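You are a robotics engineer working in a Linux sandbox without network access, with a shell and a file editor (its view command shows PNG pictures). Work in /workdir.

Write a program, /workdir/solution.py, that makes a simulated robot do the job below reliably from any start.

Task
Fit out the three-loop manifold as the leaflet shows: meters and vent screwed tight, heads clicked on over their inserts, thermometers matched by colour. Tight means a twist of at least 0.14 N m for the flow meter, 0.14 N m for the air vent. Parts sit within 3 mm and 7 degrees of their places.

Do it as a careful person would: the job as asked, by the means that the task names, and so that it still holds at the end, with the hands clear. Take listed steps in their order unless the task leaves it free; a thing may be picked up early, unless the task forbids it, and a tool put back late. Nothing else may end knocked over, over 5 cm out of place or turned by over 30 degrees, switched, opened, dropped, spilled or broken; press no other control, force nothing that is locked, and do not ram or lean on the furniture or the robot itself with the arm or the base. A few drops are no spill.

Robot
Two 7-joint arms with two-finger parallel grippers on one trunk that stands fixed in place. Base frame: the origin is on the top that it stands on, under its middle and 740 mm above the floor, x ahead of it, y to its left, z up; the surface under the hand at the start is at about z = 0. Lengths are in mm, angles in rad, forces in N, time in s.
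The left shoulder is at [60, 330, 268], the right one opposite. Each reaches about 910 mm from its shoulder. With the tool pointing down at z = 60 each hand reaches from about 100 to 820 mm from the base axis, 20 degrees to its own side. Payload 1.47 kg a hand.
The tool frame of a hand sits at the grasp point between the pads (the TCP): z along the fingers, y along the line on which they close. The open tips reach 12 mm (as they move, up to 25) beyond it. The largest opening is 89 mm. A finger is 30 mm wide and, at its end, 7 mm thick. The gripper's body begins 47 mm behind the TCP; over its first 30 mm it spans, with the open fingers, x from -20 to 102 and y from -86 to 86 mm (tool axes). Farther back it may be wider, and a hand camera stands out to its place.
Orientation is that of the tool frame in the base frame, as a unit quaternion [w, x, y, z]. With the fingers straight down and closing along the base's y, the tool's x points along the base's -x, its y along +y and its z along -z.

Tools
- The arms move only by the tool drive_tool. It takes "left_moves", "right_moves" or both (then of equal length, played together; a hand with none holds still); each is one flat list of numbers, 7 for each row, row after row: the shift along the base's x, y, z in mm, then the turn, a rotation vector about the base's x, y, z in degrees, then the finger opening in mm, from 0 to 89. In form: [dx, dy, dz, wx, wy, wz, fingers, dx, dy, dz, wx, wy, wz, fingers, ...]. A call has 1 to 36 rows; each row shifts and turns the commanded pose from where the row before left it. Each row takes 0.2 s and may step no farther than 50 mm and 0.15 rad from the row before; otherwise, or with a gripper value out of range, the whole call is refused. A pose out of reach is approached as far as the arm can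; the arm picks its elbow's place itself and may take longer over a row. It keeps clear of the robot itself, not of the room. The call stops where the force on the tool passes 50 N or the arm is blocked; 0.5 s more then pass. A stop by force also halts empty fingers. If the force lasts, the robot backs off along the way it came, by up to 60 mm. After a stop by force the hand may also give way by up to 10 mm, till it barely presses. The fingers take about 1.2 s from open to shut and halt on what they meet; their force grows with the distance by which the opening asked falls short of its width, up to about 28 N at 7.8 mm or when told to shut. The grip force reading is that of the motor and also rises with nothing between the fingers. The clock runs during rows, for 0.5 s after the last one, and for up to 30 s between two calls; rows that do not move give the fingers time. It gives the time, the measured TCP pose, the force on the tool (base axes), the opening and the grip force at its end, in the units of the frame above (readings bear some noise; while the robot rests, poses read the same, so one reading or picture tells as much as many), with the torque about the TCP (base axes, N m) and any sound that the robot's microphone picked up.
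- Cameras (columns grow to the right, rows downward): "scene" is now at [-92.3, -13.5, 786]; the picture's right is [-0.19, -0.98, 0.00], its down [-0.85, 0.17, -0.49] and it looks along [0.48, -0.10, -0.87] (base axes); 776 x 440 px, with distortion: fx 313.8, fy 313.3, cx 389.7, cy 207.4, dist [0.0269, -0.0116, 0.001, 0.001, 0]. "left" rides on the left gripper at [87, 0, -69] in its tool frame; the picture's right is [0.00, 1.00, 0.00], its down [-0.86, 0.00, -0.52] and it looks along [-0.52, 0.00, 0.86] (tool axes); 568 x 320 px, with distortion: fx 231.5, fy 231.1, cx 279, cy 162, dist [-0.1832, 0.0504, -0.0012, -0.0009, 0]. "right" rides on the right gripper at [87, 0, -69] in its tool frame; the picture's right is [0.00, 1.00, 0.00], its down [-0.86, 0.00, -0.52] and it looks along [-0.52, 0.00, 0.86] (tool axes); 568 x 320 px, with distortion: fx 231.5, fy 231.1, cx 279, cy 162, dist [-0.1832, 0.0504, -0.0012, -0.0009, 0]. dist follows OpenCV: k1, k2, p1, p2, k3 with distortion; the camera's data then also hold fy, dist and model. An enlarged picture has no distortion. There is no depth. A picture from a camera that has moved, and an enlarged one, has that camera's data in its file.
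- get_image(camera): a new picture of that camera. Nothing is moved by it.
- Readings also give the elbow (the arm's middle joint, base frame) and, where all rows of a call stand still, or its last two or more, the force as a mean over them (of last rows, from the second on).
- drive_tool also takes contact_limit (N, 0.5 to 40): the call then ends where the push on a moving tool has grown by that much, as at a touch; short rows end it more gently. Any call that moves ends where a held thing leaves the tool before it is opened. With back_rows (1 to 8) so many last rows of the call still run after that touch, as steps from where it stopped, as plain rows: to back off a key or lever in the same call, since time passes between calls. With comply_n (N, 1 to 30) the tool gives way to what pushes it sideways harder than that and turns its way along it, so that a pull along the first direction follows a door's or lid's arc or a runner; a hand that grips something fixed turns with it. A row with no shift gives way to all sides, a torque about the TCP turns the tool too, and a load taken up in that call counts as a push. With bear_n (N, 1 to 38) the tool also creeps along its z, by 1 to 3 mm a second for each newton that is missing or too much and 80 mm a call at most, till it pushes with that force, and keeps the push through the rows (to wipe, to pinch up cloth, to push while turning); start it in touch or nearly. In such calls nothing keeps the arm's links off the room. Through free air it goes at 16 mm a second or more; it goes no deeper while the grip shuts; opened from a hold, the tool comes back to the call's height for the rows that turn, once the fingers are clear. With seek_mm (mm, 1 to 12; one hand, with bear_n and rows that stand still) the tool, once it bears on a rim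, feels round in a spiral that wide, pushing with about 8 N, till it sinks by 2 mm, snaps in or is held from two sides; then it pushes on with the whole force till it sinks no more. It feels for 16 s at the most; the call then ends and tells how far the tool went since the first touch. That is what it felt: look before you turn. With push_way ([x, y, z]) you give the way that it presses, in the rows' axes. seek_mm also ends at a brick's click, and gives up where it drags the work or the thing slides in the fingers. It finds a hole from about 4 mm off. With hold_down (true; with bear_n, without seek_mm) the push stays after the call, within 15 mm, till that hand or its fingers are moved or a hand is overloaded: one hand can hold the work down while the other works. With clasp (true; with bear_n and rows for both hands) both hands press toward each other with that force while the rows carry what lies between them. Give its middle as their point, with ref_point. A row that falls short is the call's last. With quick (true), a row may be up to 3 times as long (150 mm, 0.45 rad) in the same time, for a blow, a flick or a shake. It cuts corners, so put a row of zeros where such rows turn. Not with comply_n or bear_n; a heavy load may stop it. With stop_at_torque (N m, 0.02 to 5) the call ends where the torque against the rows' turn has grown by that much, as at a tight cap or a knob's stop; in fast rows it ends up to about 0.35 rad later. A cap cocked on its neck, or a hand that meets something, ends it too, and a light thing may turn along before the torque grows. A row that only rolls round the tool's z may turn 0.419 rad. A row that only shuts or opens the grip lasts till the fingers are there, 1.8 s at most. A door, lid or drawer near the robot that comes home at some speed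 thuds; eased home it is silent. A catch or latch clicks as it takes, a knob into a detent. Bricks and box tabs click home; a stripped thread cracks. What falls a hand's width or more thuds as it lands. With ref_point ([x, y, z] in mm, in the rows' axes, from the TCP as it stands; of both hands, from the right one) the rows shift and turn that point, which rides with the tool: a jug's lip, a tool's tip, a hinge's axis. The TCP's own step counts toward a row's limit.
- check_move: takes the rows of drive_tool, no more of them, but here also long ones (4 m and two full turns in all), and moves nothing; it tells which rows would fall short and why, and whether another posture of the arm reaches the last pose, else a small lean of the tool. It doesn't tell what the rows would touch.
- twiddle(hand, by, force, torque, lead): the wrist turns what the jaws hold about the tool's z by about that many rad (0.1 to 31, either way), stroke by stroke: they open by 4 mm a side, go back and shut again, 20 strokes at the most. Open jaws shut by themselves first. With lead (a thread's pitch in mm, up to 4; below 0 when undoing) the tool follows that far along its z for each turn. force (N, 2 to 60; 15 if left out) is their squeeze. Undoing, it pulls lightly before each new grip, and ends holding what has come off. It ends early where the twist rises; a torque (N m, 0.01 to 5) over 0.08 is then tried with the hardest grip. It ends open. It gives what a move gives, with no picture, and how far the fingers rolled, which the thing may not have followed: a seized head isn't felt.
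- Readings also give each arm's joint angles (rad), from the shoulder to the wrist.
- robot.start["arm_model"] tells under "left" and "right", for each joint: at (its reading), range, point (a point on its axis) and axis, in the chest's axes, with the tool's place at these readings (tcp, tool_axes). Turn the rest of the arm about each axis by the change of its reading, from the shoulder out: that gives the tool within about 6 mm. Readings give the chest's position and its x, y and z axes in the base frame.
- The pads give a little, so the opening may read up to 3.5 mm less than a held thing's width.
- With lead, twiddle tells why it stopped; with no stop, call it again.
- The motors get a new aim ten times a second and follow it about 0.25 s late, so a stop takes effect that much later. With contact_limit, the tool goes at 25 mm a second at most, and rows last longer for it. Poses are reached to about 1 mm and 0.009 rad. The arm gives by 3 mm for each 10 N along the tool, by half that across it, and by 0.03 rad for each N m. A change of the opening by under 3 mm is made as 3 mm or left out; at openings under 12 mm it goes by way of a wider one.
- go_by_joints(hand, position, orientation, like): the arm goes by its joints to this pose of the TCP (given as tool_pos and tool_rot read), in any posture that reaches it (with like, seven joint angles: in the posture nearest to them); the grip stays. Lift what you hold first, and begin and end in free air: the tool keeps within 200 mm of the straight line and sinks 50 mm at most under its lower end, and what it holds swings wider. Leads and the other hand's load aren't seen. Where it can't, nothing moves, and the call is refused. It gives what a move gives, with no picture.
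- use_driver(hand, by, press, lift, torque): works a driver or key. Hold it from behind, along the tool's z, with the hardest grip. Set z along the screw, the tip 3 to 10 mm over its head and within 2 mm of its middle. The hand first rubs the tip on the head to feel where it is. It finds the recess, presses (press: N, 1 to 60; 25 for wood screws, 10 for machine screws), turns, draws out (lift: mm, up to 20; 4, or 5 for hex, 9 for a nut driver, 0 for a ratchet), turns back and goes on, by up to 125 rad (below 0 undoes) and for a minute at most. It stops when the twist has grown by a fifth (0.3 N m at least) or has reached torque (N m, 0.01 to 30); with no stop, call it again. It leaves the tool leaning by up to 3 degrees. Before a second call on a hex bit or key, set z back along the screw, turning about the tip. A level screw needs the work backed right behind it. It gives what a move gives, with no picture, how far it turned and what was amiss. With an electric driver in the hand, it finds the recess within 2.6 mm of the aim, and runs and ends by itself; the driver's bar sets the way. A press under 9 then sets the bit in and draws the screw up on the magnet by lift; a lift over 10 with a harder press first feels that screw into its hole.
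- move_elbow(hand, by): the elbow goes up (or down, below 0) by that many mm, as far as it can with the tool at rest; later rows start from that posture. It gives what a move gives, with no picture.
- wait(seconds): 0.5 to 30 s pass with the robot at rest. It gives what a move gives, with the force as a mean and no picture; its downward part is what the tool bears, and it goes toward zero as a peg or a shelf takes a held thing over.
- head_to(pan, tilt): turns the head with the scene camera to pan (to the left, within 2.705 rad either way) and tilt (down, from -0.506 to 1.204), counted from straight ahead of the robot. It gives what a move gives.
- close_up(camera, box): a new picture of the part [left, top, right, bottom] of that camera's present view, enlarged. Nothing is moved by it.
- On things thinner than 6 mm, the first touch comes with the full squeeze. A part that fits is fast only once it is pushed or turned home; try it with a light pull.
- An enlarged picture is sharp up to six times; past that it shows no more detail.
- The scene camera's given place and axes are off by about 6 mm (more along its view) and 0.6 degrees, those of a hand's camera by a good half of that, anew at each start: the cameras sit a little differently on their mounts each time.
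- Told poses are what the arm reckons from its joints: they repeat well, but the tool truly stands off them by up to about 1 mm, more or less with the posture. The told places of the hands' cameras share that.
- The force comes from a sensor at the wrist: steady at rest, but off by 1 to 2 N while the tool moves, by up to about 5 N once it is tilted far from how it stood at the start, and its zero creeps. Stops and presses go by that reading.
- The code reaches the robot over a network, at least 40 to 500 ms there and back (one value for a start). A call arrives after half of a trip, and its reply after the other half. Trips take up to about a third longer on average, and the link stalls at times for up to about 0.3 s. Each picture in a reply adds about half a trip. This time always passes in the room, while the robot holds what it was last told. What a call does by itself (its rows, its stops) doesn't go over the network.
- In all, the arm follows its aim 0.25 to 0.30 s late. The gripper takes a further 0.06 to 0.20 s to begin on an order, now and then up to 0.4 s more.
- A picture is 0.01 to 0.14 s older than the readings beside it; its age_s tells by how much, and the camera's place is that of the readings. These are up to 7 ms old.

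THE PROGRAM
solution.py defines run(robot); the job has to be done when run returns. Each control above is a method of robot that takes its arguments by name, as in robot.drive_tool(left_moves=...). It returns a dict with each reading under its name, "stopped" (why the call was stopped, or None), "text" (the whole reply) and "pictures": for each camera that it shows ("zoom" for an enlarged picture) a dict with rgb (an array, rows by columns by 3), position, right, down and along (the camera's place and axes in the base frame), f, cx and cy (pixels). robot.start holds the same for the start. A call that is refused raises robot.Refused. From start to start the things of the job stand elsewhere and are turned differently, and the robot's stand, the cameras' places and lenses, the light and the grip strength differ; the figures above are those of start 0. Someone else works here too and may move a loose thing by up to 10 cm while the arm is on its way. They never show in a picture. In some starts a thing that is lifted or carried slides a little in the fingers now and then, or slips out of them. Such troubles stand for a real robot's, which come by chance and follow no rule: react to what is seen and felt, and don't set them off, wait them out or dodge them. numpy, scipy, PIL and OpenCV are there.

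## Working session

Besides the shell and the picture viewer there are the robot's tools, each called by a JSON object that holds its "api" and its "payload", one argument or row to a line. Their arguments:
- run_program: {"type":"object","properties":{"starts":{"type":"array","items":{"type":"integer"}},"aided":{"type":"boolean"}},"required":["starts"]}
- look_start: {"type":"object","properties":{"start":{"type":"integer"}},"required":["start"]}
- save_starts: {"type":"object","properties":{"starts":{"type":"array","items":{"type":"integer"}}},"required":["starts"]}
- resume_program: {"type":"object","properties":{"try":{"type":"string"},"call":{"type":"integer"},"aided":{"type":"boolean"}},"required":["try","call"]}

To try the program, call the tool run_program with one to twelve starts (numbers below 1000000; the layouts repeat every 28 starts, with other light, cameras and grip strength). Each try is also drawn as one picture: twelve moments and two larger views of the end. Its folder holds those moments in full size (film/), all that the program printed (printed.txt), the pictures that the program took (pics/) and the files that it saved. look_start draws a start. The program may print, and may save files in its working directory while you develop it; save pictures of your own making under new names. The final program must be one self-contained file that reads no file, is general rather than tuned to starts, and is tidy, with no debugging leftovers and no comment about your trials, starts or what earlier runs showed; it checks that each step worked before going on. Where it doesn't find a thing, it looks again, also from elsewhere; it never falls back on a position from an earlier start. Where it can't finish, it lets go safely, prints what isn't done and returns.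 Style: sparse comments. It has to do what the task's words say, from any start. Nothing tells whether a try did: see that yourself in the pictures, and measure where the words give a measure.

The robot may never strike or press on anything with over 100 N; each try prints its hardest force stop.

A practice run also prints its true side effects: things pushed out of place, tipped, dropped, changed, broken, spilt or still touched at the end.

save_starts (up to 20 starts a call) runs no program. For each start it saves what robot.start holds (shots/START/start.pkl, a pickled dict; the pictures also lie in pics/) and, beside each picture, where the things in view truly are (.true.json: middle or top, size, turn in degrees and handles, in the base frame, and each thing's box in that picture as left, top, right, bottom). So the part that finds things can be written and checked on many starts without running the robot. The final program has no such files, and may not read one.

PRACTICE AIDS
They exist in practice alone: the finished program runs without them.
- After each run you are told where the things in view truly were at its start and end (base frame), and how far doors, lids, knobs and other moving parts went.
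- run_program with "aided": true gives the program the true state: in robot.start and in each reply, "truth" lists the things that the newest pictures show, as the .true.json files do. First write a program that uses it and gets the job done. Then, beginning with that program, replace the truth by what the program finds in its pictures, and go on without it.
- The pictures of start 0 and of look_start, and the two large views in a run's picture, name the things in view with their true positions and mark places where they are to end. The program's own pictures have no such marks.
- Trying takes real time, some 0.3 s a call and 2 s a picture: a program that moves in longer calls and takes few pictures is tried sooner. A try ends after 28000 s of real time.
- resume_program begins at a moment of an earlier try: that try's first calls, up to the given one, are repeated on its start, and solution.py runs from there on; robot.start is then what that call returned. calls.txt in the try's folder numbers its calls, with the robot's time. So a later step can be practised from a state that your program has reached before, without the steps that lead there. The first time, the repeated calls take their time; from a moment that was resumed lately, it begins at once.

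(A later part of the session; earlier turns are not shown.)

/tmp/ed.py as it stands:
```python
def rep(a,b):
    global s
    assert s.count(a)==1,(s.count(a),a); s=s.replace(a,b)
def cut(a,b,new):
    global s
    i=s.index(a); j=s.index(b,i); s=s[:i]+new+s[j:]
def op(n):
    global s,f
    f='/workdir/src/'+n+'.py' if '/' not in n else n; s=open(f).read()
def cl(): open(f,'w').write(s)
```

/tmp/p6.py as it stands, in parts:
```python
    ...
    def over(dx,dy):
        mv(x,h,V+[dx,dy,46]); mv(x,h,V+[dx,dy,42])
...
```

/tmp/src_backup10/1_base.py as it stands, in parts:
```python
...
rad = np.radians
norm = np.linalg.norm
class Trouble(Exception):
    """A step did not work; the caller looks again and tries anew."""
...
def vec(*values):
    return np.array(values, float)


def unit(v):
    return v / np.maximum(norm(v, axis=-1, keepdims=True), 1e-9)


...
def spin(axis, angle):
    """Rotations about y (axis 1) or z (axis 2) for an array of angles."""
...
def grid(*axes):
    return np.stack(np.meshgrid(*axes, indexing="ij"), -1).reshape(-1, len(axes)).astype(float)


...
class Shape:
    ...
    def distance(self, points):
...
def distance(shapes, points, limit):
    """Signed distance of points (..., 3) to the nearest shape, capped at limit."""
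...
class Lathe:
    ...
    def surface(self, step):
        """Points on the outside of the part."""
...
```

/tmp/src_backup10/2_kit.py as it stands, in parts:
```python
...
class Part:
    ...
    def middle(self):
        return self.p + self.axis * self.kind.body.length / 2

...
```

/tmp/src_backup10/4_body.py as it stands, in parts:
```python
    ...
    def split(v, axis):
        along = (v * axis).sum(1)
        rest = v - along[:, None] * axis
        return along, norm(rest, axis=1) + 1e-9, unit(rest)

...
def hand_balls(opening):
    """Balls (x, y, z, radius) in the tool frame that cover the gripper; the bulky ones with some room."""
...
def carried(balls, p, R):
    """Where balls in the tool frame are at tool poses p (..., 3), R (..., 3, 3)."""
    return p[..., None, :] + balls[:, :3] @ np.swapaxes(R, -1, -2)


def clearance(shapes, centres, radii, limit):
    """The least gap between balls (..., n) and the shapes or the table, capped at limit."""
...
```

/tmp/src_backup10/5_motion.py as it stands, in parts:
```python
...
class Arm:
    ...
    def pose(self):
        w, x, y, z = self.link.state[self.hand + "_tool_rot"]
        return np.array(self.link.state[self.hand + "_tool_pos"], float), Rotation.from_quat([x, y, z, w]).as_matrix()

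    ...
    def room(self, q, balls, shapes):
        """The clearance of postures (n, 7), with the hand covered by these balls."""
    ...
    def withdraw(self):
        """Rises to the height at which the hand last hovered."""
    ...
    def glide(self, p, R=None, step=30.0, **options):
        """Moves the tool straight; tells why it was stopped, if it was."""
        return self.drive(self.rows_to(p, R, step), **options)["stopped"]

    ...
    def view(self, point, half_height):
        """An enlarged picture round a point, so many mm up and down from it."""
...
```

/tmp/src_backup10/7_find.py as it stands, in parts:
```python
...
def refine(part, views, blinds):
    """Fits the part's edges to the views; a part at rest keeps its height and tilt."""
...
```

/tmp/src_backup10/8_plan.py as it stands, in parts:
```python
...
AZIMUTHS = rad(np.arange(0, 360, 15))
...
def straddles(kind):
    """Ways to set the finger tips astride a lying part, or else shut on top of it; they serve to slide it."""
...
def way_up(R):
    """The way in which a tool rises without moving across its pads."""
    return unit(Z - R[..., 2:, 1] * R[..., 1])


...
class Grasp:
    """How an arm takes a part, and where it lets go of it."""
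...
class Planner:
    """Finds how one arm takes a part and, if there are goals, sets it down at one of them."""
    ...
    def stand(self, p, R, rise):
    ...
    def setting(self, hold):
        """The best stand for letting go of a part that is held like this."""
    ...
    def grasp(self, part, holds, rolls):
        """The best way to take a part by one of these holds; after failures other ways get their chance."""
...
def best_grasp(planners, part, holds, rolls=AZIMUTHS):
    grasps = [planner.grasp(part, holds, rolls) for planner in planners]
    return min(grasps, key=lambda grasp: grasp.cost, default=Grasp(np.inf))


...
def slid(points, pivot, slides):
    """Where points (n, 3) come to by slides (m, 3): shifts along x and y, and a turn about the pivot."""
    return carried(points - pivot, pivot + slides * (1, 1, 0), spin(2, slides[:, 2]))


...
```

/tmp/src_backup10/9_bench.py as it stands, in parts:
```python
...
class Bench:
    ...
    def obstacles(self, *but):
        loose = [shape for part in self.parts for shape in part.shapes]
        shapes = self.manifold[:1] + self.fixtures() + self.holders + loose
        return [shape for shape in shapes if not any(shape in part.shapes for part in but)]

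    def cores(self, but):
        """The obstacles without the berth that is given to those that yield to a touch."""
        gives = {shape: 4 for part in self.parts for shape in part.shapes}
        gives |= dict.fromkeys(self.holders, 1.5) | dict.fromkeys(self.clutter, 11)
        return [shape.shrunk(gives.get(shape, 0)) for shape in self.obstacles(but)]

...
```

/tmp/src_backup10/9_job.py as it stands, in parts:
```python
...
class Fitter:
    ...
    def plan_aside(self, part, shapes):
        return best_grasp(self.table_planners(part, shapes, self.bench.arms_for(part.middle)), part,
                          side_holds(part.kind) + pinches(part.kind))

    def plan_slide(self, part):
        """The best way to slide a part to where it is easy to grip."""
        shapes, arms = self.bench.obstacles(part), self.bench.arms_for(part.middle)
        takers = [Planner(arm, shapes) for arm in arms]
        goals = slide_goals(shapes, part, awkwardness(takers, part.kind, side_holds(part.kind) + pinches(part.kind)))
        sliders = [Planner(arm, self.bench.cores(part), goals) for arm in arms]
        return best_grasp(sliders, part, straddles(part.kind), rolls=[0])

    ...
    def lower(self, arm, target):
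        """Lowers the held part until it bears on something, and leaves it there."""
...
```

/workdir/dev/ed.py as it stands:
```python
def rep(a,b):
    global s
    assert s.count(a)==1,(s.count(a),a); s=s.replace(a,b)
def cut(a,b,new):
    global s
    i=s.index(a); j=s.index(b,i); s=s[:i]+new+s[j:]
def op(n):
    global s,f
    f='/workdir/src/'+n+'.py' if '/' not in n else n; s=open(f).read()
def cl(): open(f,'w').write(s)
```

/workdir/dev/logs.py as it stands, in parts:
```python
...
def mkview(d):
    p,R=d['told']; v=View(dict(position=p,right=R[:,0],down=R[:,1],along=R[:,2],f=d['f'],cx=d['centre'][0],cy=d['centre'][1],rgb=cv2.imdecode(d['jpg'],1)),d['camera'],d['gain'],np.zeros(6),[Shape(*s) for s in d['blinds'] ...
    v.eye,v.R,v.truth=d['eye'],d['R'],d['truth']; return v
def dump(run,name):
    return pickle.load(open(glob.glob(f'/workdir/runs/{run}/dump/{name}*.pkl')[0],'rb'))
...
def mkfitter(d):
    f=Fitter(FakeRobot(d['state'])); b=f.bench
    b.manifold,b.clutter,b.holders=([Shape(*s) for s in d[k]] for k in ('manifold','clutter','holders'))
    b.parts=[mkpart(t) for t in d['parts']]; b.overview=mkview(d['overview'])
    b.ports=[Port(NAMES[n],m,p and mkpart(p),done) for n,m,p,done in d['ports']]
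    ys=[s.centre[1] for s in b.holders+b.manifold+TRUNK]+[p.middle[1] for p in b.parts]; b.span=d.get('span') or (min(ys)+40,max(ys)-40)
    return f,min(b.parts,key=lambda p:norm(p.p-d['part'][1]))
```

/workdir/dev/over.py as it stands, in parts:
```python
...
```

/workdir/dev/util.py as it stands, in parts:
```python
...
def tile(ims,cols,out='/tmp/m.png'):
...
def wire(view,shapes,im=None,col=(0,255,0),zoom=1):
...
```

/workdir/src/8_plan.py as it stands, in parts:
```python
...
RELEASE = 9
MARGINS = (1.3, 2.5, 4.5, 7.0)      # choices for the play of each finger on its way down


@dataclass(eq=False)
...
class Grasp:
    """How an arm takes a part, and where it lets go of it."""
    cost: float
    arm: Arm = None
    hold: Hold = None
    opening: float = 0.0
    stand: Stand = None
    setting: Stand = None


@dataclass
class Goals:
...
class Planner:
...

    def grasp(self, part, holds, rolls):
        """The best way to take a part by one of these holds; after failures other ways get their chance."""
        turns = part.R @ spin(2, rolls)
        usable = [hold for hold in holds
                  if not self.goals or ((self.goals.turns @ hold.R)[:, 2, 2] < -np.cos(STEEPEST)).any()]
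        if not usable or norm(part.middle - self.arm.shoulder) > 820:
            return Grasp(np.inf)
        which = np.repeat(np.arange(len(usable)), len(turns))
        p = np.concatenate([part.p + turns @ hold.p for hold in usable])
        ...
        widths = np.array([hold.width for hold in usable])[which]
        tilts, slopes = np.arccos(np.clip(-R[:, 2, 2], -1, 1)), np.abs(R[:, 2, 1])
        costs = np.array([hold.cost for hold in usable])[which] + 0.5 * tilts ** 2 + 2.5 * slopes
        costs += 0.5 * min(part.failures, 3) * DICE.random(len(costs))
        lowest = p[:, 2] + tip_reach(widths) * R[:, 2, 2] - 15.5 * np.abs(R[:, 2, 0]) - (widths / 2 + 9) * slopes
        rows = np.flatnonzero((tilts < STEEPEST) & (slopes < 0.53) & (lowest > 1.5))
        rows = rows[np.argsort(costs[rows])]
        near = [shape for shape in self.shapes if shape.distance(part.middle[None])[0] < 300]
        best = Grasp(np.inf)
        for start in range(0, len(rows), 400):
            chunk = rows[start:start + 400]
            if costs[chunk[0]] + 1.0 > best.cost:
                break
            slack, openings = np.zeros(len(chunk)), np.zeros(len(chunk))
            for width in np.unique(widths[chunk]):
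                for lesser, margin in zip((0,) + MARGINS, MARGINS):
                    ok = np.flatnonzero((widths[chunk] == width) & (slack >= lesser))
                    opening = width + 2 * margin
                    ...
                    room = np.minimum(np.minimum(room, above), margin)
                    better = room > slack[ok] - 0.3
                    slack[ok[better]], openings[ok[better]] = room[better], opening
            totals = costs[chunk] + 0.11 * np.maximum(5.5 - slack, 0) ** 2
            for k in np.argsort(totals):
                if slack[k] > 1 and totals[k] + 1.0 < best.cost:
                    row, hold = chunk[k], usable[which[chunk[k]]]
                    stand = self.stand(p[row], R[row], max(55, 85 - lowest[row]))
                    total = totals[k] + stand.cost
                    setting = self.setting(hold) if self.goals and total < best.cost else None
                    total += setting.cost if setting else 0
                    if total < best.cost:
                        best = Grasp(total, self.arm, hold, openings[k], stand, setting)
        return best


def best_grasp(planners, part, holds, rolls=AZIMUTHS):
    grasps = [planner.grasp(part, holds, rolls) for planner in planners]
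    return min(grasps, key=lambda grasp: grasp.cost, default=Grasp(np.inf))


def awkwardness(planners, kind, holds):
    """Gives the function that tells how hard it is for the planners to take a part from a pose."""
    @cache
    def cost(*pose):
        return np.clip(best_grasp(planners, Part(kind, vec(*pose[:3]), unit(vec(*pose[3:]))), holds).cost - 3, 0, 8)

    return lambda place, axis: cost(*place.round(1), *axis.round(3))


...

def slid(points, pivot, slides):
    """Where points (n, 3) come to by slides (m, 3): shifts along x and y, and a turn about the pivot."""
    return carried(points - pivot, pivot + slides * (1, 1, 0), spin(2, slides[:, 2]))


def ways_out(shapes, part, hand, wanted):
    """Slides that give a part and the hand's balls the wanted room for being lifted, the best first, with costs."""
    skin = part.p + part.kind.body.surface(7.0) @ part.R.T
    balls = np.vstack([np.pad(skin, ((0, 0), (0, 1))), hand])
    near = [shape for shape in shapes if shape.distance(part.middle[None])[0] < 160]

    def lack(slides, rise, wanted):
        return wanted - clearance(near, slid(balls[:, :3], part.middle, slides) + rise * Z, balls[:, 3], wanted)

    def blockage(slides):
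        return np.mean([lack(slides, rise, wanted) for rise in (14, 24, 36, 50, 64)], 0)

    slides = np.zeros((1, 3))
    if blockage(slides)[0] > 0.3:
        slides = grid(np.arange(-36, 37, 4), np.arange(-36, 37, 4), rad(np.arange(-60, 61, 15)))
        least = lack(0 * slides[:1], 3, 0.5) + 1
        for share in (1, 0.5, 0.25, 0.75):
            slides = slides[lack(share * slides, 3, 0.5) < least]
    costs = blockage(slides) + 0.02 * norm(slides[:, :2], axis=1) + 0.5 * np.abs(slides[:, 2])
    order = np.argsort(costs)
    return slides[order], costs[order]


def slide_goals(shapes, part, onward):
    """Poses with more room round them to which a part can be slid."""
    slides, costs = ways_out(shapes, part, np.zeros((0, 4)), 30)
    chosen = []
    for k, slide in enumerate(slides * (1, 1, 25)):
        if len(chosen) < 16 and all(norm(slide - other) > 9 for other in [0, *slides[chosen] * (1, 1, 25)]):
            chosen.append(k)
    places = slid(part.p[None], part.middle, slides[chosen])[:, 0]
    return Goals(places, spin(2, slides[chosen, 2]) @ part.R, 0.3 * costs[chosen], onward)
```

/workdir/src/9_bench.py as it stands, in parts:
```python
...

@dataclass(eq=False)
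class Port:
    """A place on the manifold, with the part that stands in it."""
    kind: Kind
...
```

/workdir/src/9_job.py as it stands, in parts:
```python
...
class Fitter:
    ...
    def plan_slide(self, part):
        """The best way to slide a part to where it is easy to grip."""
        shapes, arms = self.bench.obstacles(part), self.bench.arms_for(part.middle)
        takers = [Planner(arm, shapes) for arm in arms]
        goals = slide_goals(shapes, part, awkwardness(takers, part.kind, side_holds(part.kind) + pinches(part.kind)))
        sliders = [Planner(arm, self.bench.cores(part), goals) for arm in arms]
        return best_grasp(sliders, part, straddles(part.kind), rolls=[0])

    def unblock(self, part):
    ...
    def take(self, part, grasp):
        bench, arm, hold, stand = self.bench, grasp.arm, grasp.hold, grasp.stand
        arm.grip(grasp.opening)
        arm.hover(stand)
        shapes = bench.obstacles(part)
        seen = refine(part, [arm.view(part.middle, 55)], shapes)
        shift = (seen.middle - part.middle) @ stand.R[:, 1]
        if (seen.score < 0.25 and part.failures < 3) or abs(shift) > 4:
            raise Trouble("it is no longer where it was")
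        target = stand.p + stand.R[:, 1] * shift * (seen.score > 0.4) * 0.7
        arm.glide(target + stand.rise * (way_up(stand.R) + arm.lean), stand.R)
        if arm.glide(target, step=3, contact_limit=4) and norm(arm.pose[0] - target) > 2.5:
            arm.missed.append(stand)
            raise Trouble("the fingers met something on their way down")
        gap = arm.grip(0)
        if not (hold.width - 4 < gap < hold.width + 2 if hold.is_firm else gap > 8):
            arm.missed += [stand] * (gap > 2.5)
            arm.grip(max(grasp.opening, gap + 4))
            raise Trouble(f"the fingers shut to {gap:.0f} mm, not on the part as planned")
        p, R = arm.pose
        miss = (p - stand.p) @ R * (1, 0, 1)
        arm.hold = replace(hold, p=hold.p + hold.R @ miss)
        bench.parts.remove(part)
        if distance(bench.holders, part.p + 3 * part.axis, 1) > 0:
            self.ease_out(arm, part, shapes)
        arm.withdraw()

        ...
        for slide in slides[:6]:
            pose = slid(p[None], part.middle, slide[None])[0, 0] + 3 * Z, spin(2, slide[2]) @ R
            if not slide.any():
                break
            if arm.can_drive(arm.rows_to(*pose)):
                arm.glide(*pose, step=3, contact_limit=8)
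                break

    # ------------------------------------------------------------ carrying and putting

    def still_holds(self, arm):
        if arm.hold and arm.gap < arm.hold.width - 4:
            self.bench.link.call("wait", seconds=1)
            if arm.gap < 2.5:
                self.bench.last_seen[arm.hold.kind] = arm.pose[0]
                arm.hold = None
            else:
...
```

```bash
cd /workdir
ls runs/039_start121/pics/*.png | xargs -n1 basename | sort -n | tail -22 | tr '\n' ' '; echo; sed -n '255,300p' runs/039_start121/calls.txt | tr '\n' ';'; echo; for r in 032_start9 035_start37 037_start65; do echo == $r; grep -n -A14 "TAKE air vent" runs/$r/log.txt | grep -E "TAKE|drive|!!|HOLD" | head -12 | cut -c1-250; done
```

```text
216_zoom.png 231_zoom.png 237_zoom.png 247_zoom.png 275_zoom.png 278_zoom.png 284_zoom.png 290_zoom.png 297_zoom.png 327_zoom.png 330_zoom.png 345_zoom.png 368_zoom.png 371_zoom.png 374_zoom.png 377_zoom.png 380_zoom.png 383_zoom.png 387_zoom.png 391_zoom.png 394_zoom.png 397_zoom.png 
255 657.1 s drive_tool;256 661.4 s drive_tool;257 662.7 s drive_tool;258 664.2 s drive_tool;259 667.9 s drive_tool;260 669.7 s drive_tool;261 670.0 s check_move;262 673.2 s drive_tool;263 674.5 s go_by_joints;264 674.8 s check_move;265 676.0 s drive_tool;266 679.6 s drive_tool;267 680.6 s drive_tool;268 682.4 s drive_tool;269 687.1 s drive_tool;270 752.6 s twiddle;271 777.0 s twiddle;272 779.6 s drive_tool;273 780.7 s drive_tool;274 782.5 s drive_tool;275 786.6 s drive_tool;276 788.4 s drive_tool;277 788.7 s check_move;278 790.9 s drive_tool;279 792.4 s go_by_joints;280 794.6 s drive_tool;281 794.9 s close_up;282 795.4 s check_move;283 797.2 s drive_tool;284 797.5 s close_up;285 809.9 s drive_tool;286 810.2 s check_move;287 812.2 s drive_tool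;288 814.8 s go_by_joints;289 818.0 s drive_tool;290 820.4 s go_by_joints;291 821.0 s check_move;292 825.8 s drive_tool;293 828.4 s go_by_joints;294 833.2 s drive_tool;295 834.7 s go_by_joints;296 836.5 s drive_tool;297 836.8 s check_move;298 837.1 s close_up;299 838.3 s drive_tool;300 843.8 s drive_tool;
== 032_start9
253: 774.4 #303 TAKE air vent [286.0, -274.0, 28.0] tilt 89 sc 0.52 n2 rest1 err [1.4, -2.4, -2.0] Ttilt 84 arm right cost 4.0 w 60 firm False open 69.0 at [286.5, -274.0, 41.8] tilt 1 set [124.8, 57.9, 29.8] tilt 0
254- 788.4 #304     drive r [0.0, 0.0, 0.0, 0.0, 0.0, 0.0]  -> [270.0, -241.7, 203.2] gap 68.8 F [-0.2, -0.4, -0.5] 
259- 797.9 #313     drive r [0.9, 0.4, 0.0, 0.1, 0.1, 0.3]  -> [287.3, -272.0, 106.3] gap 68.8 F [0.1, -0.3, -0.2] 
260- 802.9 #314     drive r [-0.6, -1.3, -64.5, 0.0, 0.0, 0.0] {'contact_limit': 4} -> [287.6, -274.0, 42.6] gap 68.8 F [0.0, -0.1, -0.1] 
261- 804.6 #315     drive r [0.0, 0.0, 0.0, 0.0, 0.0, 0.0]  -> [287.8, -274.0, 43.0] gap 58.5 F [0.0, -0.8, 0.6] 
262- 806.4 #317     drive r [-4.1, -15.6, 3.0, -0.0, 0.0, 15.0] {'contact_limit': 8} -> [287.2, -278.2, 43.3] gap 58.5 F [0.5, 0.4, -0.5] ['stopped in row 4 (right hand): the force on the tool changed by as much as was asked; the commanded pose now l
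263- 807.9 #318     drive r [0.1, 1.0, 63.2, 0.0, 0.0, 0.0] {'contact_limit': 15} -> [287.4, -274.6, 52.9] gap 50.5 F [-2.2, 15.2, -2.1] ['stopped in row 3 (right hand): the force on the tool changed by as much as was asked; the commanded pose now l'
264- 807.9 #318 !! take the right hand was stopped on its way up
265- 807.9 #318 !! fetch the right hand was stopped on its way up
288: 825.6 #333 TAKE air vent [297.0, -279.0, 28.0] tilt 89 sc 0.56 n2 rest1 err [1.7, -1.8, -2.0] Ttilt 83 arm right cost 5.6 w 50 firm False open 55.0 at [289.1, -280.7, 50.6] tilt 1 set [125.7, -50.0, 38.6] tilt 0
289- 836.6 #334     drive r [0.0, 0.0, 0.0, 0.0, 0.0, 0.0]  -> [269.9, -303.5, 232.0] gap 54.3 F [0.4, 0.0, -0.3] 
293- 844.1 #341     drive r [0.2, 0.3, 0.0, 0.1, -0.0, 0.2]  -> [289.5, -281.2, 107.5] gap 54.3 F [-0.1, -0.2, -0.4] 
== 035_start37
234: 744.8 #287 TAKE air vent [285.0, -273.0, 28.0] tilt 89 sc 0.56 n2 rest1 err [0.2, 0.1, -2.0] Ttilt 84 arm left cost 3.3 w 52 firm False open 61.0 at [289.4, -271.7, 50.2] tilt 1 set [102.8, -119.0, 38.3] tilt 0
235- 760.7 #288     drive l [0.0, 0.0, 0.0, 0.0, 0.0, 0.0]  -> [39.9, 729.7, 357.7] gap 60.8 F [0.7, -0.4, -0.1] 
240- 787.9 #302     drive l [1.0, 1.8, -1.8, 0.0, 0.3, -0.4]  -> [289.5, -269.3, 106.6] gap 60.8 F [0.4, -0.4, -0.2] 
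241- 792.4 #303     drive l [-0.1, -2.4, -56.4, 0.0, 0.0, 0.0] {'contact_limit': 4} -> [289.2, -271.3, 49.5] gap 60.8 F [0.5, -0.4, -0.4] 
242- 794.6 #304     drive l [0.0, 0.0, 0.0, 0.0, 0.0, 0.0]  -> [288.9, -271.5, 50.7] gap 50.7 F [-0.2, 0.1, 2.3] 
243- 796.9 #306     drive l [-0.5, -27.1, 3.0, 0.0, 0.0, 15.0] {'contact_limit': 8} -> [289.7, -279.2, 51.3] gap 50.7 F [-0.5, 0.0, 0.3] ['stopped in row 6 (left hand): the force on the tool changed by as much as was asked; the commanded pose now li'
244- 798.8 #307     drive l [-0.2, 0.9, 58.5, 0.0, 0.0, 0.0] {'contact_limit': 15} -> [287.0, -277.8, 69.1] gap 50.7 F [0.3, -0.4, -1.4] ['stopped in row 4 (left hand): the force on the tool changed by as much as was asked; the commanded pose now li'
245- 798.8 #307 !! take the left hand was stopped on its way up
246- 798.8 #307 !! fetch the left hand was stopped on its way up
281: 843.1 #341 TAKE air vent [284.0, -289.0, 28.0] tilt 90 sc 0.64 n2 rest1 err [-0.2, -1.5, -2.9] Ttilt 90 arm left cost 3.7 w 60 firm False open 69.0 at [279.9, -289.3, 41.9] tilt 0 set [126.8, -12.5, 29.8] tilt 0
282- 855.6 #342     drive l [0.0, 0.0, 0.0, 0.0, 0.0, 0.0]  -> [40.0, 729.6, 358.3] gap 68.8 F [0.5, -0.3, -0.1] 
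287- 878.6 #355     drive l [0.8, 0.9, -0.1, 0.1, 0.1, 0.0]  -> [280.2, -287.9, 106.5] gap 68.8 F [0.0, -0.5, -0.2] 
== 037_start65
231: 821.8 #281 TAKE air vent [286.0, -272.0, 28.0] tilt 89 sc 0.56 n2 rest1 err [0.9, 0.6, -2.0] Ttilt 84 arm left cost 3.7 w 52 firm False open 61.0 at [290.1, -271.2, 50.2] tilt 1 set [102.8, -119.1, 38.3] tilt 0
232- 838.8 #282     drive l [0.0, 0.0, 0.0, 0.0, 0.0, 0.0]  -> [40.2, 730.4, 358.6] gap 60.9 F [-0.6, -0.2, 0.4] 
237- 868.4 #296     drive l [-0.2, -0.1, 0.7, -0.1, -0.2, -0.1]  -> [290.2, -270.1, 108.5] gap 60.9 F [-0.8, 0.0, 0.4] 
238- 873.3 #297     drive l [-0.1, -1.1, -58.3, 0.0, 0.0, 0.0] {'contact_limit': 4} -> [290.6, -272.4, 50.4] gap 60.9 F [-0.6, -0.1, 0.5] 
239- 875.6 #298     drive l [0.0, 0.0, 0.0, 0.0, 0.0, 0.0]  -> [290.6, -272.3, 50.8] gap 50.7 F [-0.6, -0.2, 0.7] 
240- 878.2 #300     drive l [-0.2, -26.8, 3.0, 0.0, 0.0, 15.0] {'contact_limit': 8} -> [290.1, -278.5, 51.5] gap 50.7 F [-1.1, 1.5, 0.7] ['stopped in row 5 (left hand): the force on the tool changed by as much as was asked; the commanded pose now li'
241- 880.1 #301     drive l [-0.2, 0.8, 55.8, 0.0, 0.0, 0.0] {'contact_limit': 15} -> [290.1, -277.7, 60.6] gap 50.7 F [-0.9, 0.2, -0.8] ['stopped in row 3 (left hand): the force on the tool changed by as much as was asked; the commanded pose now li'
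242- 880.1 #301 !! take the left hand did not get up: stopped in row 3 (left hand): the force on the tool changed by as much as was asked
243- 880.1 #301 !! fetch the left hand did not get up: stopped in row 3 (left hand): the force on the tool changed by as much as was asked
400:1099.2 #486 TAKE air vent [284.0, -269.0, 36.0] tilt 43 sc 0.61 n2 rest0 err [1.2, -1.1, -2.1] Ttilt 42 arm right cost 6.1 w 32 firm True open 37.0 at [281.6, -283.4, 59.1] tilt 33 set [344.4, -323.0, 145.2] tilt 15
401-1107.9 #487     drive r [0.0, 0.0, 0.0, 0.0, 0.0, 0.0]  -> [281.9, -244.6, 202.9] gap 36.9 F [0.7, 0.4, 0.0] 
405-1121.9 #496     drive r [-0.5, 0.5, 0.4, 0.0, 0.1, -0.2]  -> [291.8, -311.3, 114.3] gap 36.9 F [0.9, 0.0, -0.3] 
```

```bash
cd /workdir && cat > /tmp/t.py <<'EOF'
exec(open('/workdir/dev/over.py').read().split("def overview")[0])
ims=[]
for n in (327,330,345,368,371,377):
    im=cv2.imread(f'/workdir/runs/039_start121/pics/{n}_zoom.png'); ims.append(cv2.resize(im,(710,400),interpolation=cv2.INTER_CUBIC))
tile(ims,2)
EOF
python3 /tmp/t.py; ls runs/037_start65/dump | grep -E "find_(28|27)" 
```

```text
find_274_18.pkl
find_281_19.pkl
```

View /tmp/m.png

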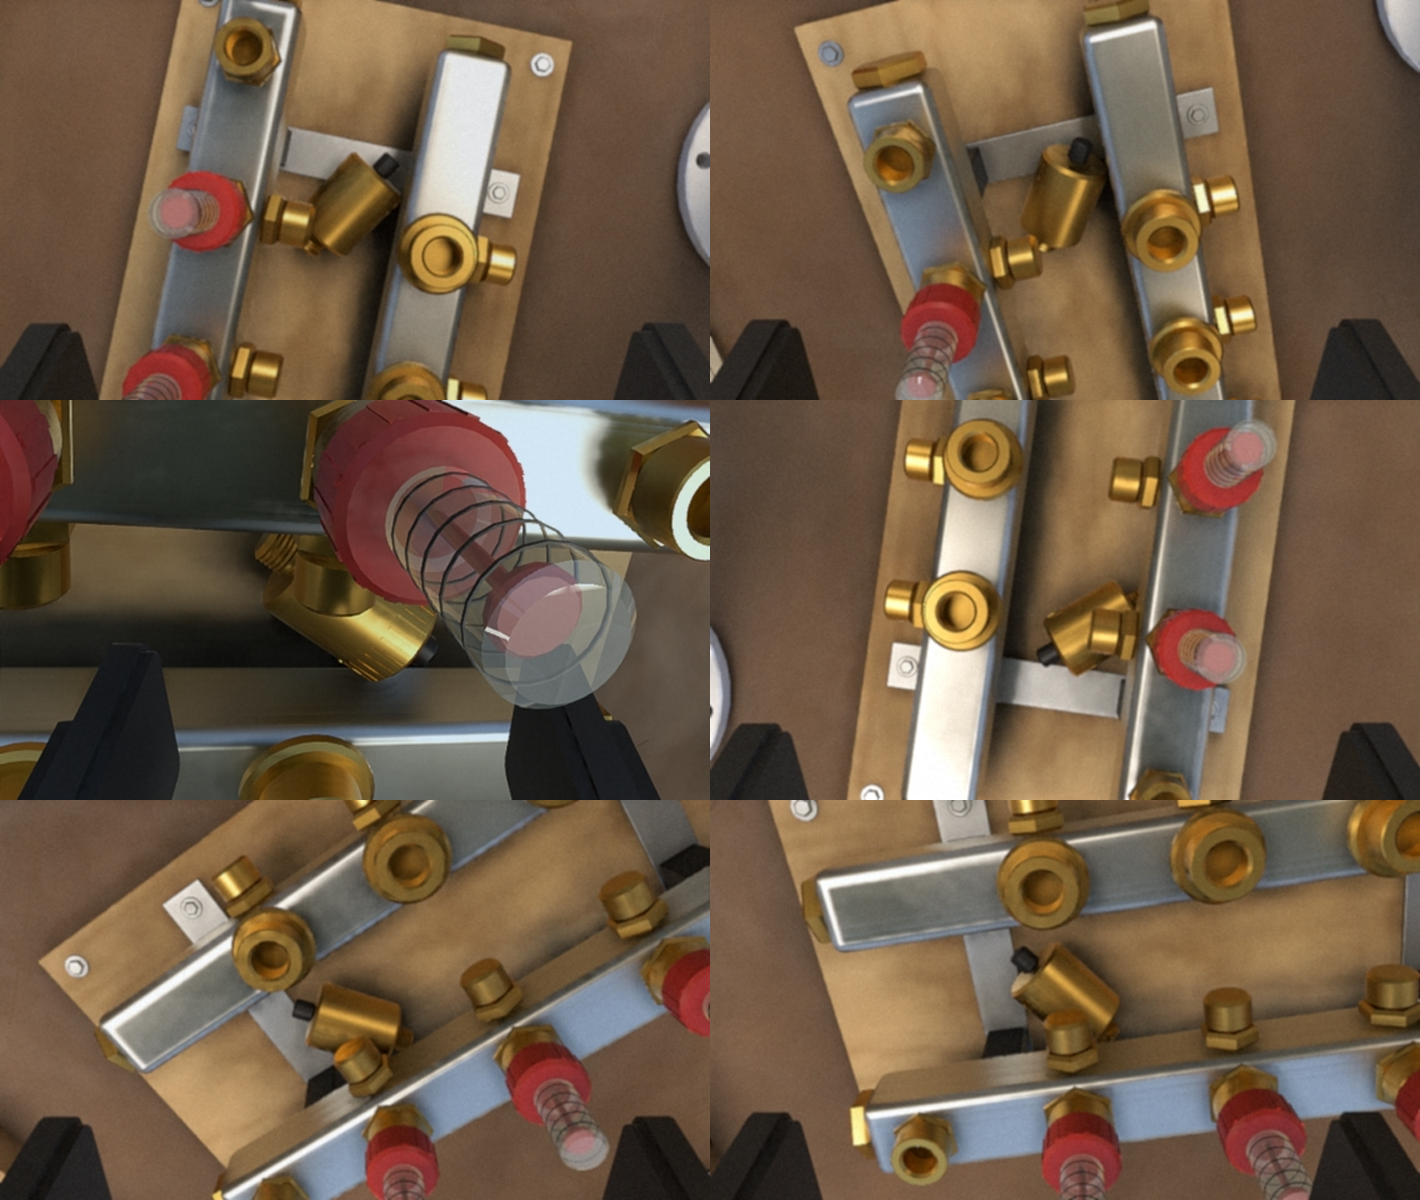

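```bash
cd /workdir && cat > /tmp/t.py <<'EOF'
exec(open('/workdir/dev/logs.py').read())
np.set_printoptions(suppress=True,precision=1,linewidth=170)
D=dump('037_start65','plan_281'); f,part=mkfitter(D); b=f.bench
print(part.middle,part.axis.round(2),part.p)
L=dump('037_start65','last_295'); v=mkview(L['views'][0]); print([t for t in v.truth if t['name']=='air vent'])
shapes=b.obstacles(part)
g=f.plan_aside(part,shapes); print(g.arm.hand,g.cost,g.hold.width,g.stand.p,'\n',g.stand.R.round(2))
p,R=vec(290.6,-272.3,50.8),g.stand.R
balls=hand_balls(50.7); skin=part.p+part.kind.body.surface(2.)@part.R.T
slide=vec(0,-28,rad(15))
for s in np.linspace(0,1,8):
    H=slid(carried(balls,p,R),part.middle,(s*slide)[None])[0]+3*s*Z; S=slid(skin,part.middle,(s*slide)[None])[0]+3*s*Z
    dh=np.array([(sh.distance(H)-balls[:,3]).min() for sh in shapes]); ds=np.array([sh.distance(S).min() for sh in shapes])
    print(f'{s:.2f} hand',[(round(dh[k],1),shapes[k].centre.round()) for k in np.argsort(dh)[:2]],'part',[(round(ds[k],1),shapes[k].centre.round()) for k in np.argsort(ds)[:3]])
im=wire(v,[s for s in shapes if s.distance(part.middle[None])[0]<30]+part.shapes,zoom=1.5); cv2.imwrite('/tmp/m.png',im)
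EOF
python3 /tmp/t.py | sed 's/np.float64//g; s/array//g'
```

```text
[ 285.9 -272.4   28. ] [-0.5 -0.8  0. ] [ 302.1 -247.1   27.4]
[{'name': 'air vent', 'centre': [285.0, -273.0, 30.0], 'size': [32.0, 32.0, 60.0], 'yaw': 143.0, 'tilt': 84, 'foot_top_z': [4.0, 55.0]}]
left 3.680530775380939 52 [ 290.1 -271.2   50.2] 
 [[ 1.   0.1 -0. ]
 [ 0.1 -1.  -0. ]
 [-0.   0.  -1. ]]
0.00 hand [((3.4), ([ 336., -260.,  129.])), ((4.4), ([ 318., -260.,   65.]))] part [((-2.7), ([ 290., -293.,   13.])), ((-0.4), ([ 290., -171.,    6.])), ((1.6), ([ 244., -190.,   45.]))]
0.14 hand [((1.1), ([ 318., -260.,   65.])), ((3.9), ([ 336., -260.,  129.]))] part [((-2.7), ([ 290., -293.,   13.])), ((0.0), ([ 290., -171.,    6.])), ((1.9), ([ 244., -293.,   28.]))]
0.29 hand [((-1.0), ([ 318., -260.,   65.])), ((4.4), ([ 336., -260.,  129.]))] part [((-2.5), ([ 290., -293.,   13.])), ((0.5), ([ 290., -171.,    6.])), ((2.3), ([ 244., -293.,   28.]))]
0.43 hand [((0.1), ([ 318., -260.,   65.])), ((4.2), ([ 336., -190.,   65.]))] part [((-2.2), ([ 290., -293.,   13.])), ((0.9), ([ 290., -171.,    6.])), ((2.7), ([ 244., -293.,   28.]))]
0.57 hand [((1.2), ([ 318., -260.,   65.])), ((3.3), ([ 336., -190.,   65.]))] part [((-1.9), ([ 290., -293.,   13.])), ((1.3), ([ 290., -171.,    6.])), ((3.1), ([ 244., -293.,   28.]))]
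0.71 hand [((2.4), ([ 318., -260.,   65.])), ((2.5), ([ 336., -190.,   65.]))] part [((-1.5), ([ 290., -293.,   13.])), ((1.7), ([ 290., -171.,    6.])), ((3.5), ([ 244., -190.,   45.]))]
0.86 hand [((1.4), ([ 336., -190.,   65.])), ((3.7), ([ 318., -260.,   65.]))] part [((-1.2), ([ 290., -293.,   13.])), ((2.2), ([ 290., -171.,    6.])), ((4.0), ([ 244., -190.,   45.]))]
1.00 hand [((0.3), ([ 336., -190.,   65.])), ((3.8), ([ 244., -190.,   45.]))] part [((-0.9), ([ 290., -293.,   13.])), ((2.6), ([ 290., -171.,    6.])), ((4.5), ([ 244., -190.,   45.]))]
```

```bash
cd /workdir && cat dev/monte.py; grep -l "ways_out\|ease_out" dev/*.py; echo; grep -h -E "!! (take|put_down|set_in|fasten) .*(did not get up|stopped on its way up)" runs/03*/log.txt | grep -v "left the tool" | wc -l; grep -B1 -E "!! take .*(did not get up|stopped on its way up)" runs/03*/log.txt | grep "drive" | grep -v "left the tool" | cut -c1-190; echo; grep -h -c "'contact_limit': 8" runs/03[4-7]*/log.txt | tr '\n' ' '
```

```text
exec(open('/workdir/dev/evalstuck.py').read().split("def one")[0])
mode,N=sys.argv[1],int(sys.argv[2])
scenes=[sorted(glob.glob(d+'/dump/plan*'))[0] for d in sorted(glob.glob('/workdir/runs/031_start*')+glob.glob('/workdir/runs/025_start*')) if glob.glob(d+'/dump/plan*') and d[-2:] not in ('18',)]
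def scene(i):
    rng=np.random.default_rng(i); f,_=mkfitter(pickle.load(open(scenes[i%len(scenes)],'rb'))); b=f.bench
    k=rng.integers(12); kind=b.ports[k].kind
    for j,port in enumerate(b.ports):
        port.part,port.is_done=None,j<k
        if j<k: port.fill(port.kind.seat)
    b.parts=[p for p in b.parts if p.score>.45 and b.is_wanted(p.kind) and p.kind is not kind]
    board=b.manifold[0]; sh=b.obstacles()+TRUNK
    while True:
        tilt=rad(rng.choice([t for t in kind.tilts if t>45 and (t,kind) not in ((54,METER),(180,METER))])); ax=heading(rng.uniform(0,6.28),tilt); h=kind.body.rest_height(ax[2])
        if mode=='bars': m=board.centre*(1,1,0)+board.R@vec(rng.uniform(-30,30),rng.uniform(-200,200),12+h)
        elif mode=='board': m=board.centre*(1,1,0)+board.R@vec(rng.choice([-1,1])*rng.uniform(50,99),rng.uniform(-200,200),12+h)
        else: m=vec(rng.uniform(0,560),board.centre[1]+rng.uniform(-520,520),h)
        p=Part(kind,m-ax*kind.body.length/2,ax,.6)
        d=distance(sh,p.p+kind.body.surface(3.)@p.R.T+(.3*Z if mode!='near' else 0),9).min()
        if d>0 and (mode!='near' or d<6) and distance(b.clutter,m,9)>5: break
    b.parts.append(p); return f,p
def one(i):
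    f,p=scene(i); out=judge(f,p); b=f.bench.manifold[0]
    ok=any(' inf' not in o for o in out[:2]); 
    return i,ok,p.kind.name,((p.middle-b.centre)@b.R+(0,24,6) if mode!='near' else p.middle).round(),np.degrees([np.arccos(p.axis[2]),np.arctan2(p.axis[1],p.axis[0])]).round(),out
if __name__=='__main__':
  with Pool(2) as P:
    n=0
    for r in P.imap(one,range(N)):
        if not r[1]: n+=1; print(r[0],*r[2:5],*r[5][2:],flush=True)
    print(n,'of',N)

20
runs/032_start9/log.txt- 807.9 #318     drive r [0.1, 1.0, 63.2, 0.0, 0.0, 0.0] {'contact_limit': 15} -> [287.4, -274.6, 52.9] gap 50.5 F [-2.2, 15.2, -2.1] ['stopped in row 3 (right hand): 
runs/035_start37/log.txt- 798.8 #307     drive l [-0.2, 0.9, 58.5, 0.0, 0.0, 0.0] {'contact_limit': 15} -> [287.0, -277.8, 69.1] gap 50.7 F [0.3, -0.4, -1.4] ['stopped in row 4 (left hand): 
runs/037_start65/log.txt- 880.1 #301     drive l [-0.2, 0.8, 55.8, 0.0, 0.0, 0.0] {'contact_limit': 15} -> [290.1, -277.7, 60.6] gap 50.7 F [-0.9, 0.2, -0.8] ['stopped in row 3 (left hand): 

0 0 0 0 0 0 1 1 0 0 0 0 0 0 0 1 0 1 0 0 1 0 0 0 0 0 0 0 0 1 0 0 0 2 0 0 
```

```bash
cd /workdir && cat dev/evalstuck.py | head -30 && cat > /tmp/e.py <<'EOF'
exec(open('/workdir/dev/ed.py').read())
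op('8_plan')
rep('''MARGINS = (1.3, 2.5, 4.5, 7.0)      # choices for the play of each finger on its way down
''','''MARGINS = (1.3, 2.5, 4.5, 7.0)      # choices for the play of each finger on its way down
HOIST = 4                           # a gripped part is raised so much before it is slid
''')
cut('def slid(points','def slide_goals','')
rep('''@dataclass
class Stand:
''','''def slid(points, pivot, slides):
    """Where points (n, 3) come to by slides (m, 3): shifts along x and y, and a turn about the pivot."""
    return carried(points - pivot, pivot + slides * (1, 1, 0), spin(2, slides[:, 2]))


class WaysOut:
    """The slides that give a part the wanted room for being lifted, the best first; just nil if it has that room."""

    def __init__(self, shapes, part, wanted):
        self.shapes = [shape for shape in shapes if shape.distance(part.middle[None])[0] < 220]
        self.pivot, self.wanted = part.middle, wanted
        skin = part.p + part.kind.body.surface(6.0) @ part.R.T
        skin = np.pad(skin[distance(self.shapes, skin + HOIST * Z, 1) > -1], ((0, 0), (0, 1)))
        slides = np.zeros((1, 3))
        self.is_overhung = self.blockage(skin, slides)[0] > 0.3
        if self.is_overhung:
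            slides = grid(np.arange(-36, 37, 4), np.arange(-36, 37, 4), rad(np.arange(-60, 61, 15)))
            slides = slides[self.passable(skin, slides, 0.7)]
        costs = self.blockage(skin, slides) + 0.005 * norm(slides[:, :2], axis=1) + 0.15 * np.abs(slides[:, 2])
        order = np.argsort(costs)
        self.slides, self.costs = slides[order], costs[order]

    def passable(self, balls, slides, play):
        """The indices of the slides on which these balls keep the play, or else as much as they have."""
        centres = balls[:, :3] + HOIST * Z
        radii = np.minimum(balls[:, 3] + play, distance(self.shapes, centres, 60) - 0.3)
        rows = np.arange(len(slides))
        for share in np.array([8, 4, 2, 6, 1, 3, 5, 7]) / 8:
            rows = rows[clearance(self.shapes, slid(centres, self.pivot, share * slides[rows]), radii, 1) >= 0]
        return rows

    def blockage(self, balls, slides):
        """For each slide: how much of the wanted room these balls then lack on their way up."""
        centres = slid(balls[:, :3], self.pivot, slides)
        return self.wanted - np.mean([clearance(self.shapes, centres + rise * Z, balls[:, 3], self.wanted)
                                      for rise in (14, 24, 36, 50, 64)], 0)

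    def best_for(self, p, R, opening):
        """The best slide for a hand that holds the part at this pose, and its cost."""
        balls = hand_balls(opening)
        balls = np.hstack([carried(balls, p, R), balls[:, 3:]])
        slides, costs = np.vstack([self.slides[:150], 0 * Z]), np.append(self.costs[:150], self.costs.max())
        rows = self.passable(balls, slides, 2.0)
        costs = costs[rows] + self.blockage(balls, slides[rows])
        return slides[rows[costs.argmin()]], 4 * costs.min()


@dataclass
class Stand:
''')
rep('''    """How an arm takes a part, and where it lets go of it."""''','''    """How an arm takes a part, how it slides it out if it is overhung, and where it lets go of it."""''')
rep('''    setting: Stand = None

''','''    setting: Stand = None
    slide: np.ndarray = None

''')
rep("def grasp(self, part, holds, rolls):","def grasp(self, part, holds, rolls, ways_out=None):")
rep('''        best = Grasp(np.inf)
        for start in range(0, len(rows), 400):''','''        costs += 4 * ways_out.costs[0] if ways_out else 0
        best = Grasp(np.inf)
        for start in range(0, len(rows), 400):''')
rep('''                    total = totals[k] + stand.cost
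''','''                    total, slide = totals[k] + stand.cost, None
                    if ways_out and total < best.cost:
                        slide, cost = ways_out.best_for(p[row], R[row], hold.width)
                        total += cost - 4 * ways_out.costs[0]
''')
rep("openings[k], stand, setting)","openings[k], stand, setting, slide)")
cut('def best_grasp(','def awkwardness','''def best_grasp(planners, part, holds):
    """The best way of any of the planners to grip a part and lift it."""
    ways_out = WaysOut(planners[0].shapes, part, 1.5) if planners else None
    grasps = [planner.grasp(part, holds, AZIMUTHS, ways_out if ways_out.is_overhung else None) for planner in planners]
    return min(grasps, key=lambda grasp: grasp.cost, default=Grasp(np.inf))


''')
rep('''    slides, costs = ways_out(shapes, part, np.zeros((0, 4)), 30)
''','''    ways_out = WaysOut(shapes, part, 30)
    slides, costs = ways_out.slides, ways_out.costs
''')
cl()
op('9_job')
rep('''        sliders = [Planner(arm, self.bench.cores(part), goals) for arm in arms]
        return best_grasp(sliders, part, straddles(part.kind), rolls=[0])
''','''        grasps = [Planner(arm, self.bench.cores(part), goals).grasp(part, straddles(part.kind), [0]) for arm in arms]
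        return min(grasps, key=lambda grasp: grasp.cost, default=Grasp(np.inf))
''')
cut('''        if distance(bench.holders, part.p + 3 * part.axis, 1) > 0:''','''    # ------------------------------------------------------------ carrying''','''        if grasp.slide is not None and not self.ease_out(arm, part, grasp.slide):
            arm.missed.append(stand)
            self.lower(arm, vec(*arm.pose[0][:2], p[2] - 2))
            raise Trouble("it is caught under something")
        arm.withdraw()

    def ease_out(self, arm, part, slide):
        """Slides a gripped part out from under what overhangs it and raises it; tells whether it came free."""
        p, R = arm.pose
        arm.glide(p + HOIST * Z, step=1.5, contact_limit=4)
        arm.glide(slid(p[None], part.middle, slide[None])[0, 0] + HOIST * Z, spin(2, slide[2]) @ R, step=3,
                  contact_limit=6)
        return not arm.glide(arm.pose[0] + 45 * way_up(arm.pose[1]), step=3, contact_limit=6)

''')
rep('''        shapes = bench.obstacles(part)
        seen = refine(part, [arm.view(part.middle, 55)], shapes)
''','''        seen = refine(part, [arm.view(part.middle, 55)], bench.obstacles(part))
''')
cl()
EOF
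python3 /tmp/e.py && cat > /tmp/t.py <<'EOF'
exec(open('/workdir/dev/logs.py').read())
np.set_printoptions(suppress=True,precision=2,linewidth=170)
D=dump('037_start65','plan_281'); f,part=mkfitter(D); b=f.bench
for p0 in (part, replace(part,p=vec(285,-273,30)-30*unit(vec(-.58,-.80,.1)),axis=unit(vec(-.58,-.80,.1)))):
    b.parts[b.parts.index(part)]=p0; part=p0
    shapes=b.obstacles(part); t=time.time(); W=WaysOut(shapes,part,1.5); print('ways',len(W.slides),time.time()-t); print(np.c_[W.slides,W.costs][:4],W.costs[149],W.costs.max())
    for name,fn in (('aside',lambda:f.plan_aside(part,shapes)),('slide',lambda:f.plan_slide(part))):
        t=time.time(); g=fn(); print(name,round(g.cost,1),f'{time.time()-t:.1f}s',g.arm and (g.arm.hand,g.hold.width,g.opening,g.stand.p,g.stand.R[:,1],g.stand.R[:,2],g.slide,g.setting.p))
EOF
python3 /tmp/t.py | sed 's/np.float64//g; s/array//g'
```

```text
exec(open('/workdir/dev/logs.py').read())
import time
from multiprocessing import Pool
def D(g): return f"{g.cost:.1f}"+(f"[{g.arm.hand[0]} w{g.hold.width:.0f} o{g.opening-g.hold.width:.1f} t{np.degrees(np.arccos(-g.stand.R[2,2])):.0f} ->{(g.setting.p-g.stand.p).round()} t{np.degrees(np.arccos(-g.setting.R[2,2])):.0f}]" if g.arm else '')
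def judge(f,p,full=False):
    b=f.bench; out=[]; sh=b.obstacles(p)
    def T(name,fn):
        t=time.process_time(); g=fn(); out.append(f"{name} {D(g)} {time.process_time()-t:.0f}s"); return g
    d=T('direct',lambda:best_grasp(f.port_planners(p,sh),p,side_holds(p.kind)))
    if d.cost<3.5: return out
    a=T('aside',lambda:f.plan_aside(p,sh))
    if full or not (a.arm or d.arm):
        T('tight',lambda:f.plan_aside(p,b.cores(p))); T('slide',lambda:f.plan_slide(p))
    return out
def one(c):
    f,p=mkfitter(dump(*c)); return c,p.kind.name,p.middle.round(),judge(f,p,True)
if __name__=='__main__':
  with Pool(2) as P:
    for r in P.imap(one,(('025_start8','plan_151_10'),('025_start9','plan_265_22'),('025_start9','plan_302_25'),('031_start16','plan_531_45'),('025_start2','plan_151_7'),('031_start16','plan_471_31'),('031_start15','plan_496_35'))): print(*r[:3],'\n   '+'\n   '.join(r[3]),flush=True)
ways 674 0.251910924911499
[[-4.    0.    0.79  0.17]
 [ 0.   36.    0.    0.18]
 [ 0.   32.    0.    0.21]
 [-4.   28.    0.52  0.22]] 5.161846180826327 14.582441030929003
aside 12.4 10.3s ('left', 52, (61.0), ([ 290.1 , -271.15,   50.21]), ([ 0.13, -0.99,  0.02]), ([-0.01, -0.02, -1.  ]), ([ 0., 20.,  0.]), ([ 102.81, -119.13,   38.27]))
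slide 12.7 17.7s ('left', 0.0, (5.0), ([ 281.37, -279.43,   68.41]), ([-0.54, -0.84,  0.02]), ([-0.01, -0.02, -1.  ]), None, ([ 281.52, -256.76,   68.41]))
ways 622 0.21257519721984863
[[-4.    0.    0.79  0.14]
 [-4.   -4.    0.79  0.15]
 [-4.    4.    0.79  0.15]
 [-4.   -8.    0.79  0.16]] 2.7146476706605105 11.162569222559494
aside 10.1 10.6s ('left', 52, (57.0), ([ 282.31, -271.15,   52.39]), ([ 0.07, -0.99,  0.08]), ([-0.06, -0.08, -0.99]), ([  0., -20.,   0.]), ([  97.67, -113.  ,   38.27]))
slide 11.1 12.1s ('right', 0.0, (5.0), ([ 281.98, -277.17,   70.95]), ([-0.35, -0.93,  0.1 ]), ([-0.06, -0.08, -0.99]), None, ([ 284.47, -302.13,   70.95]))
```

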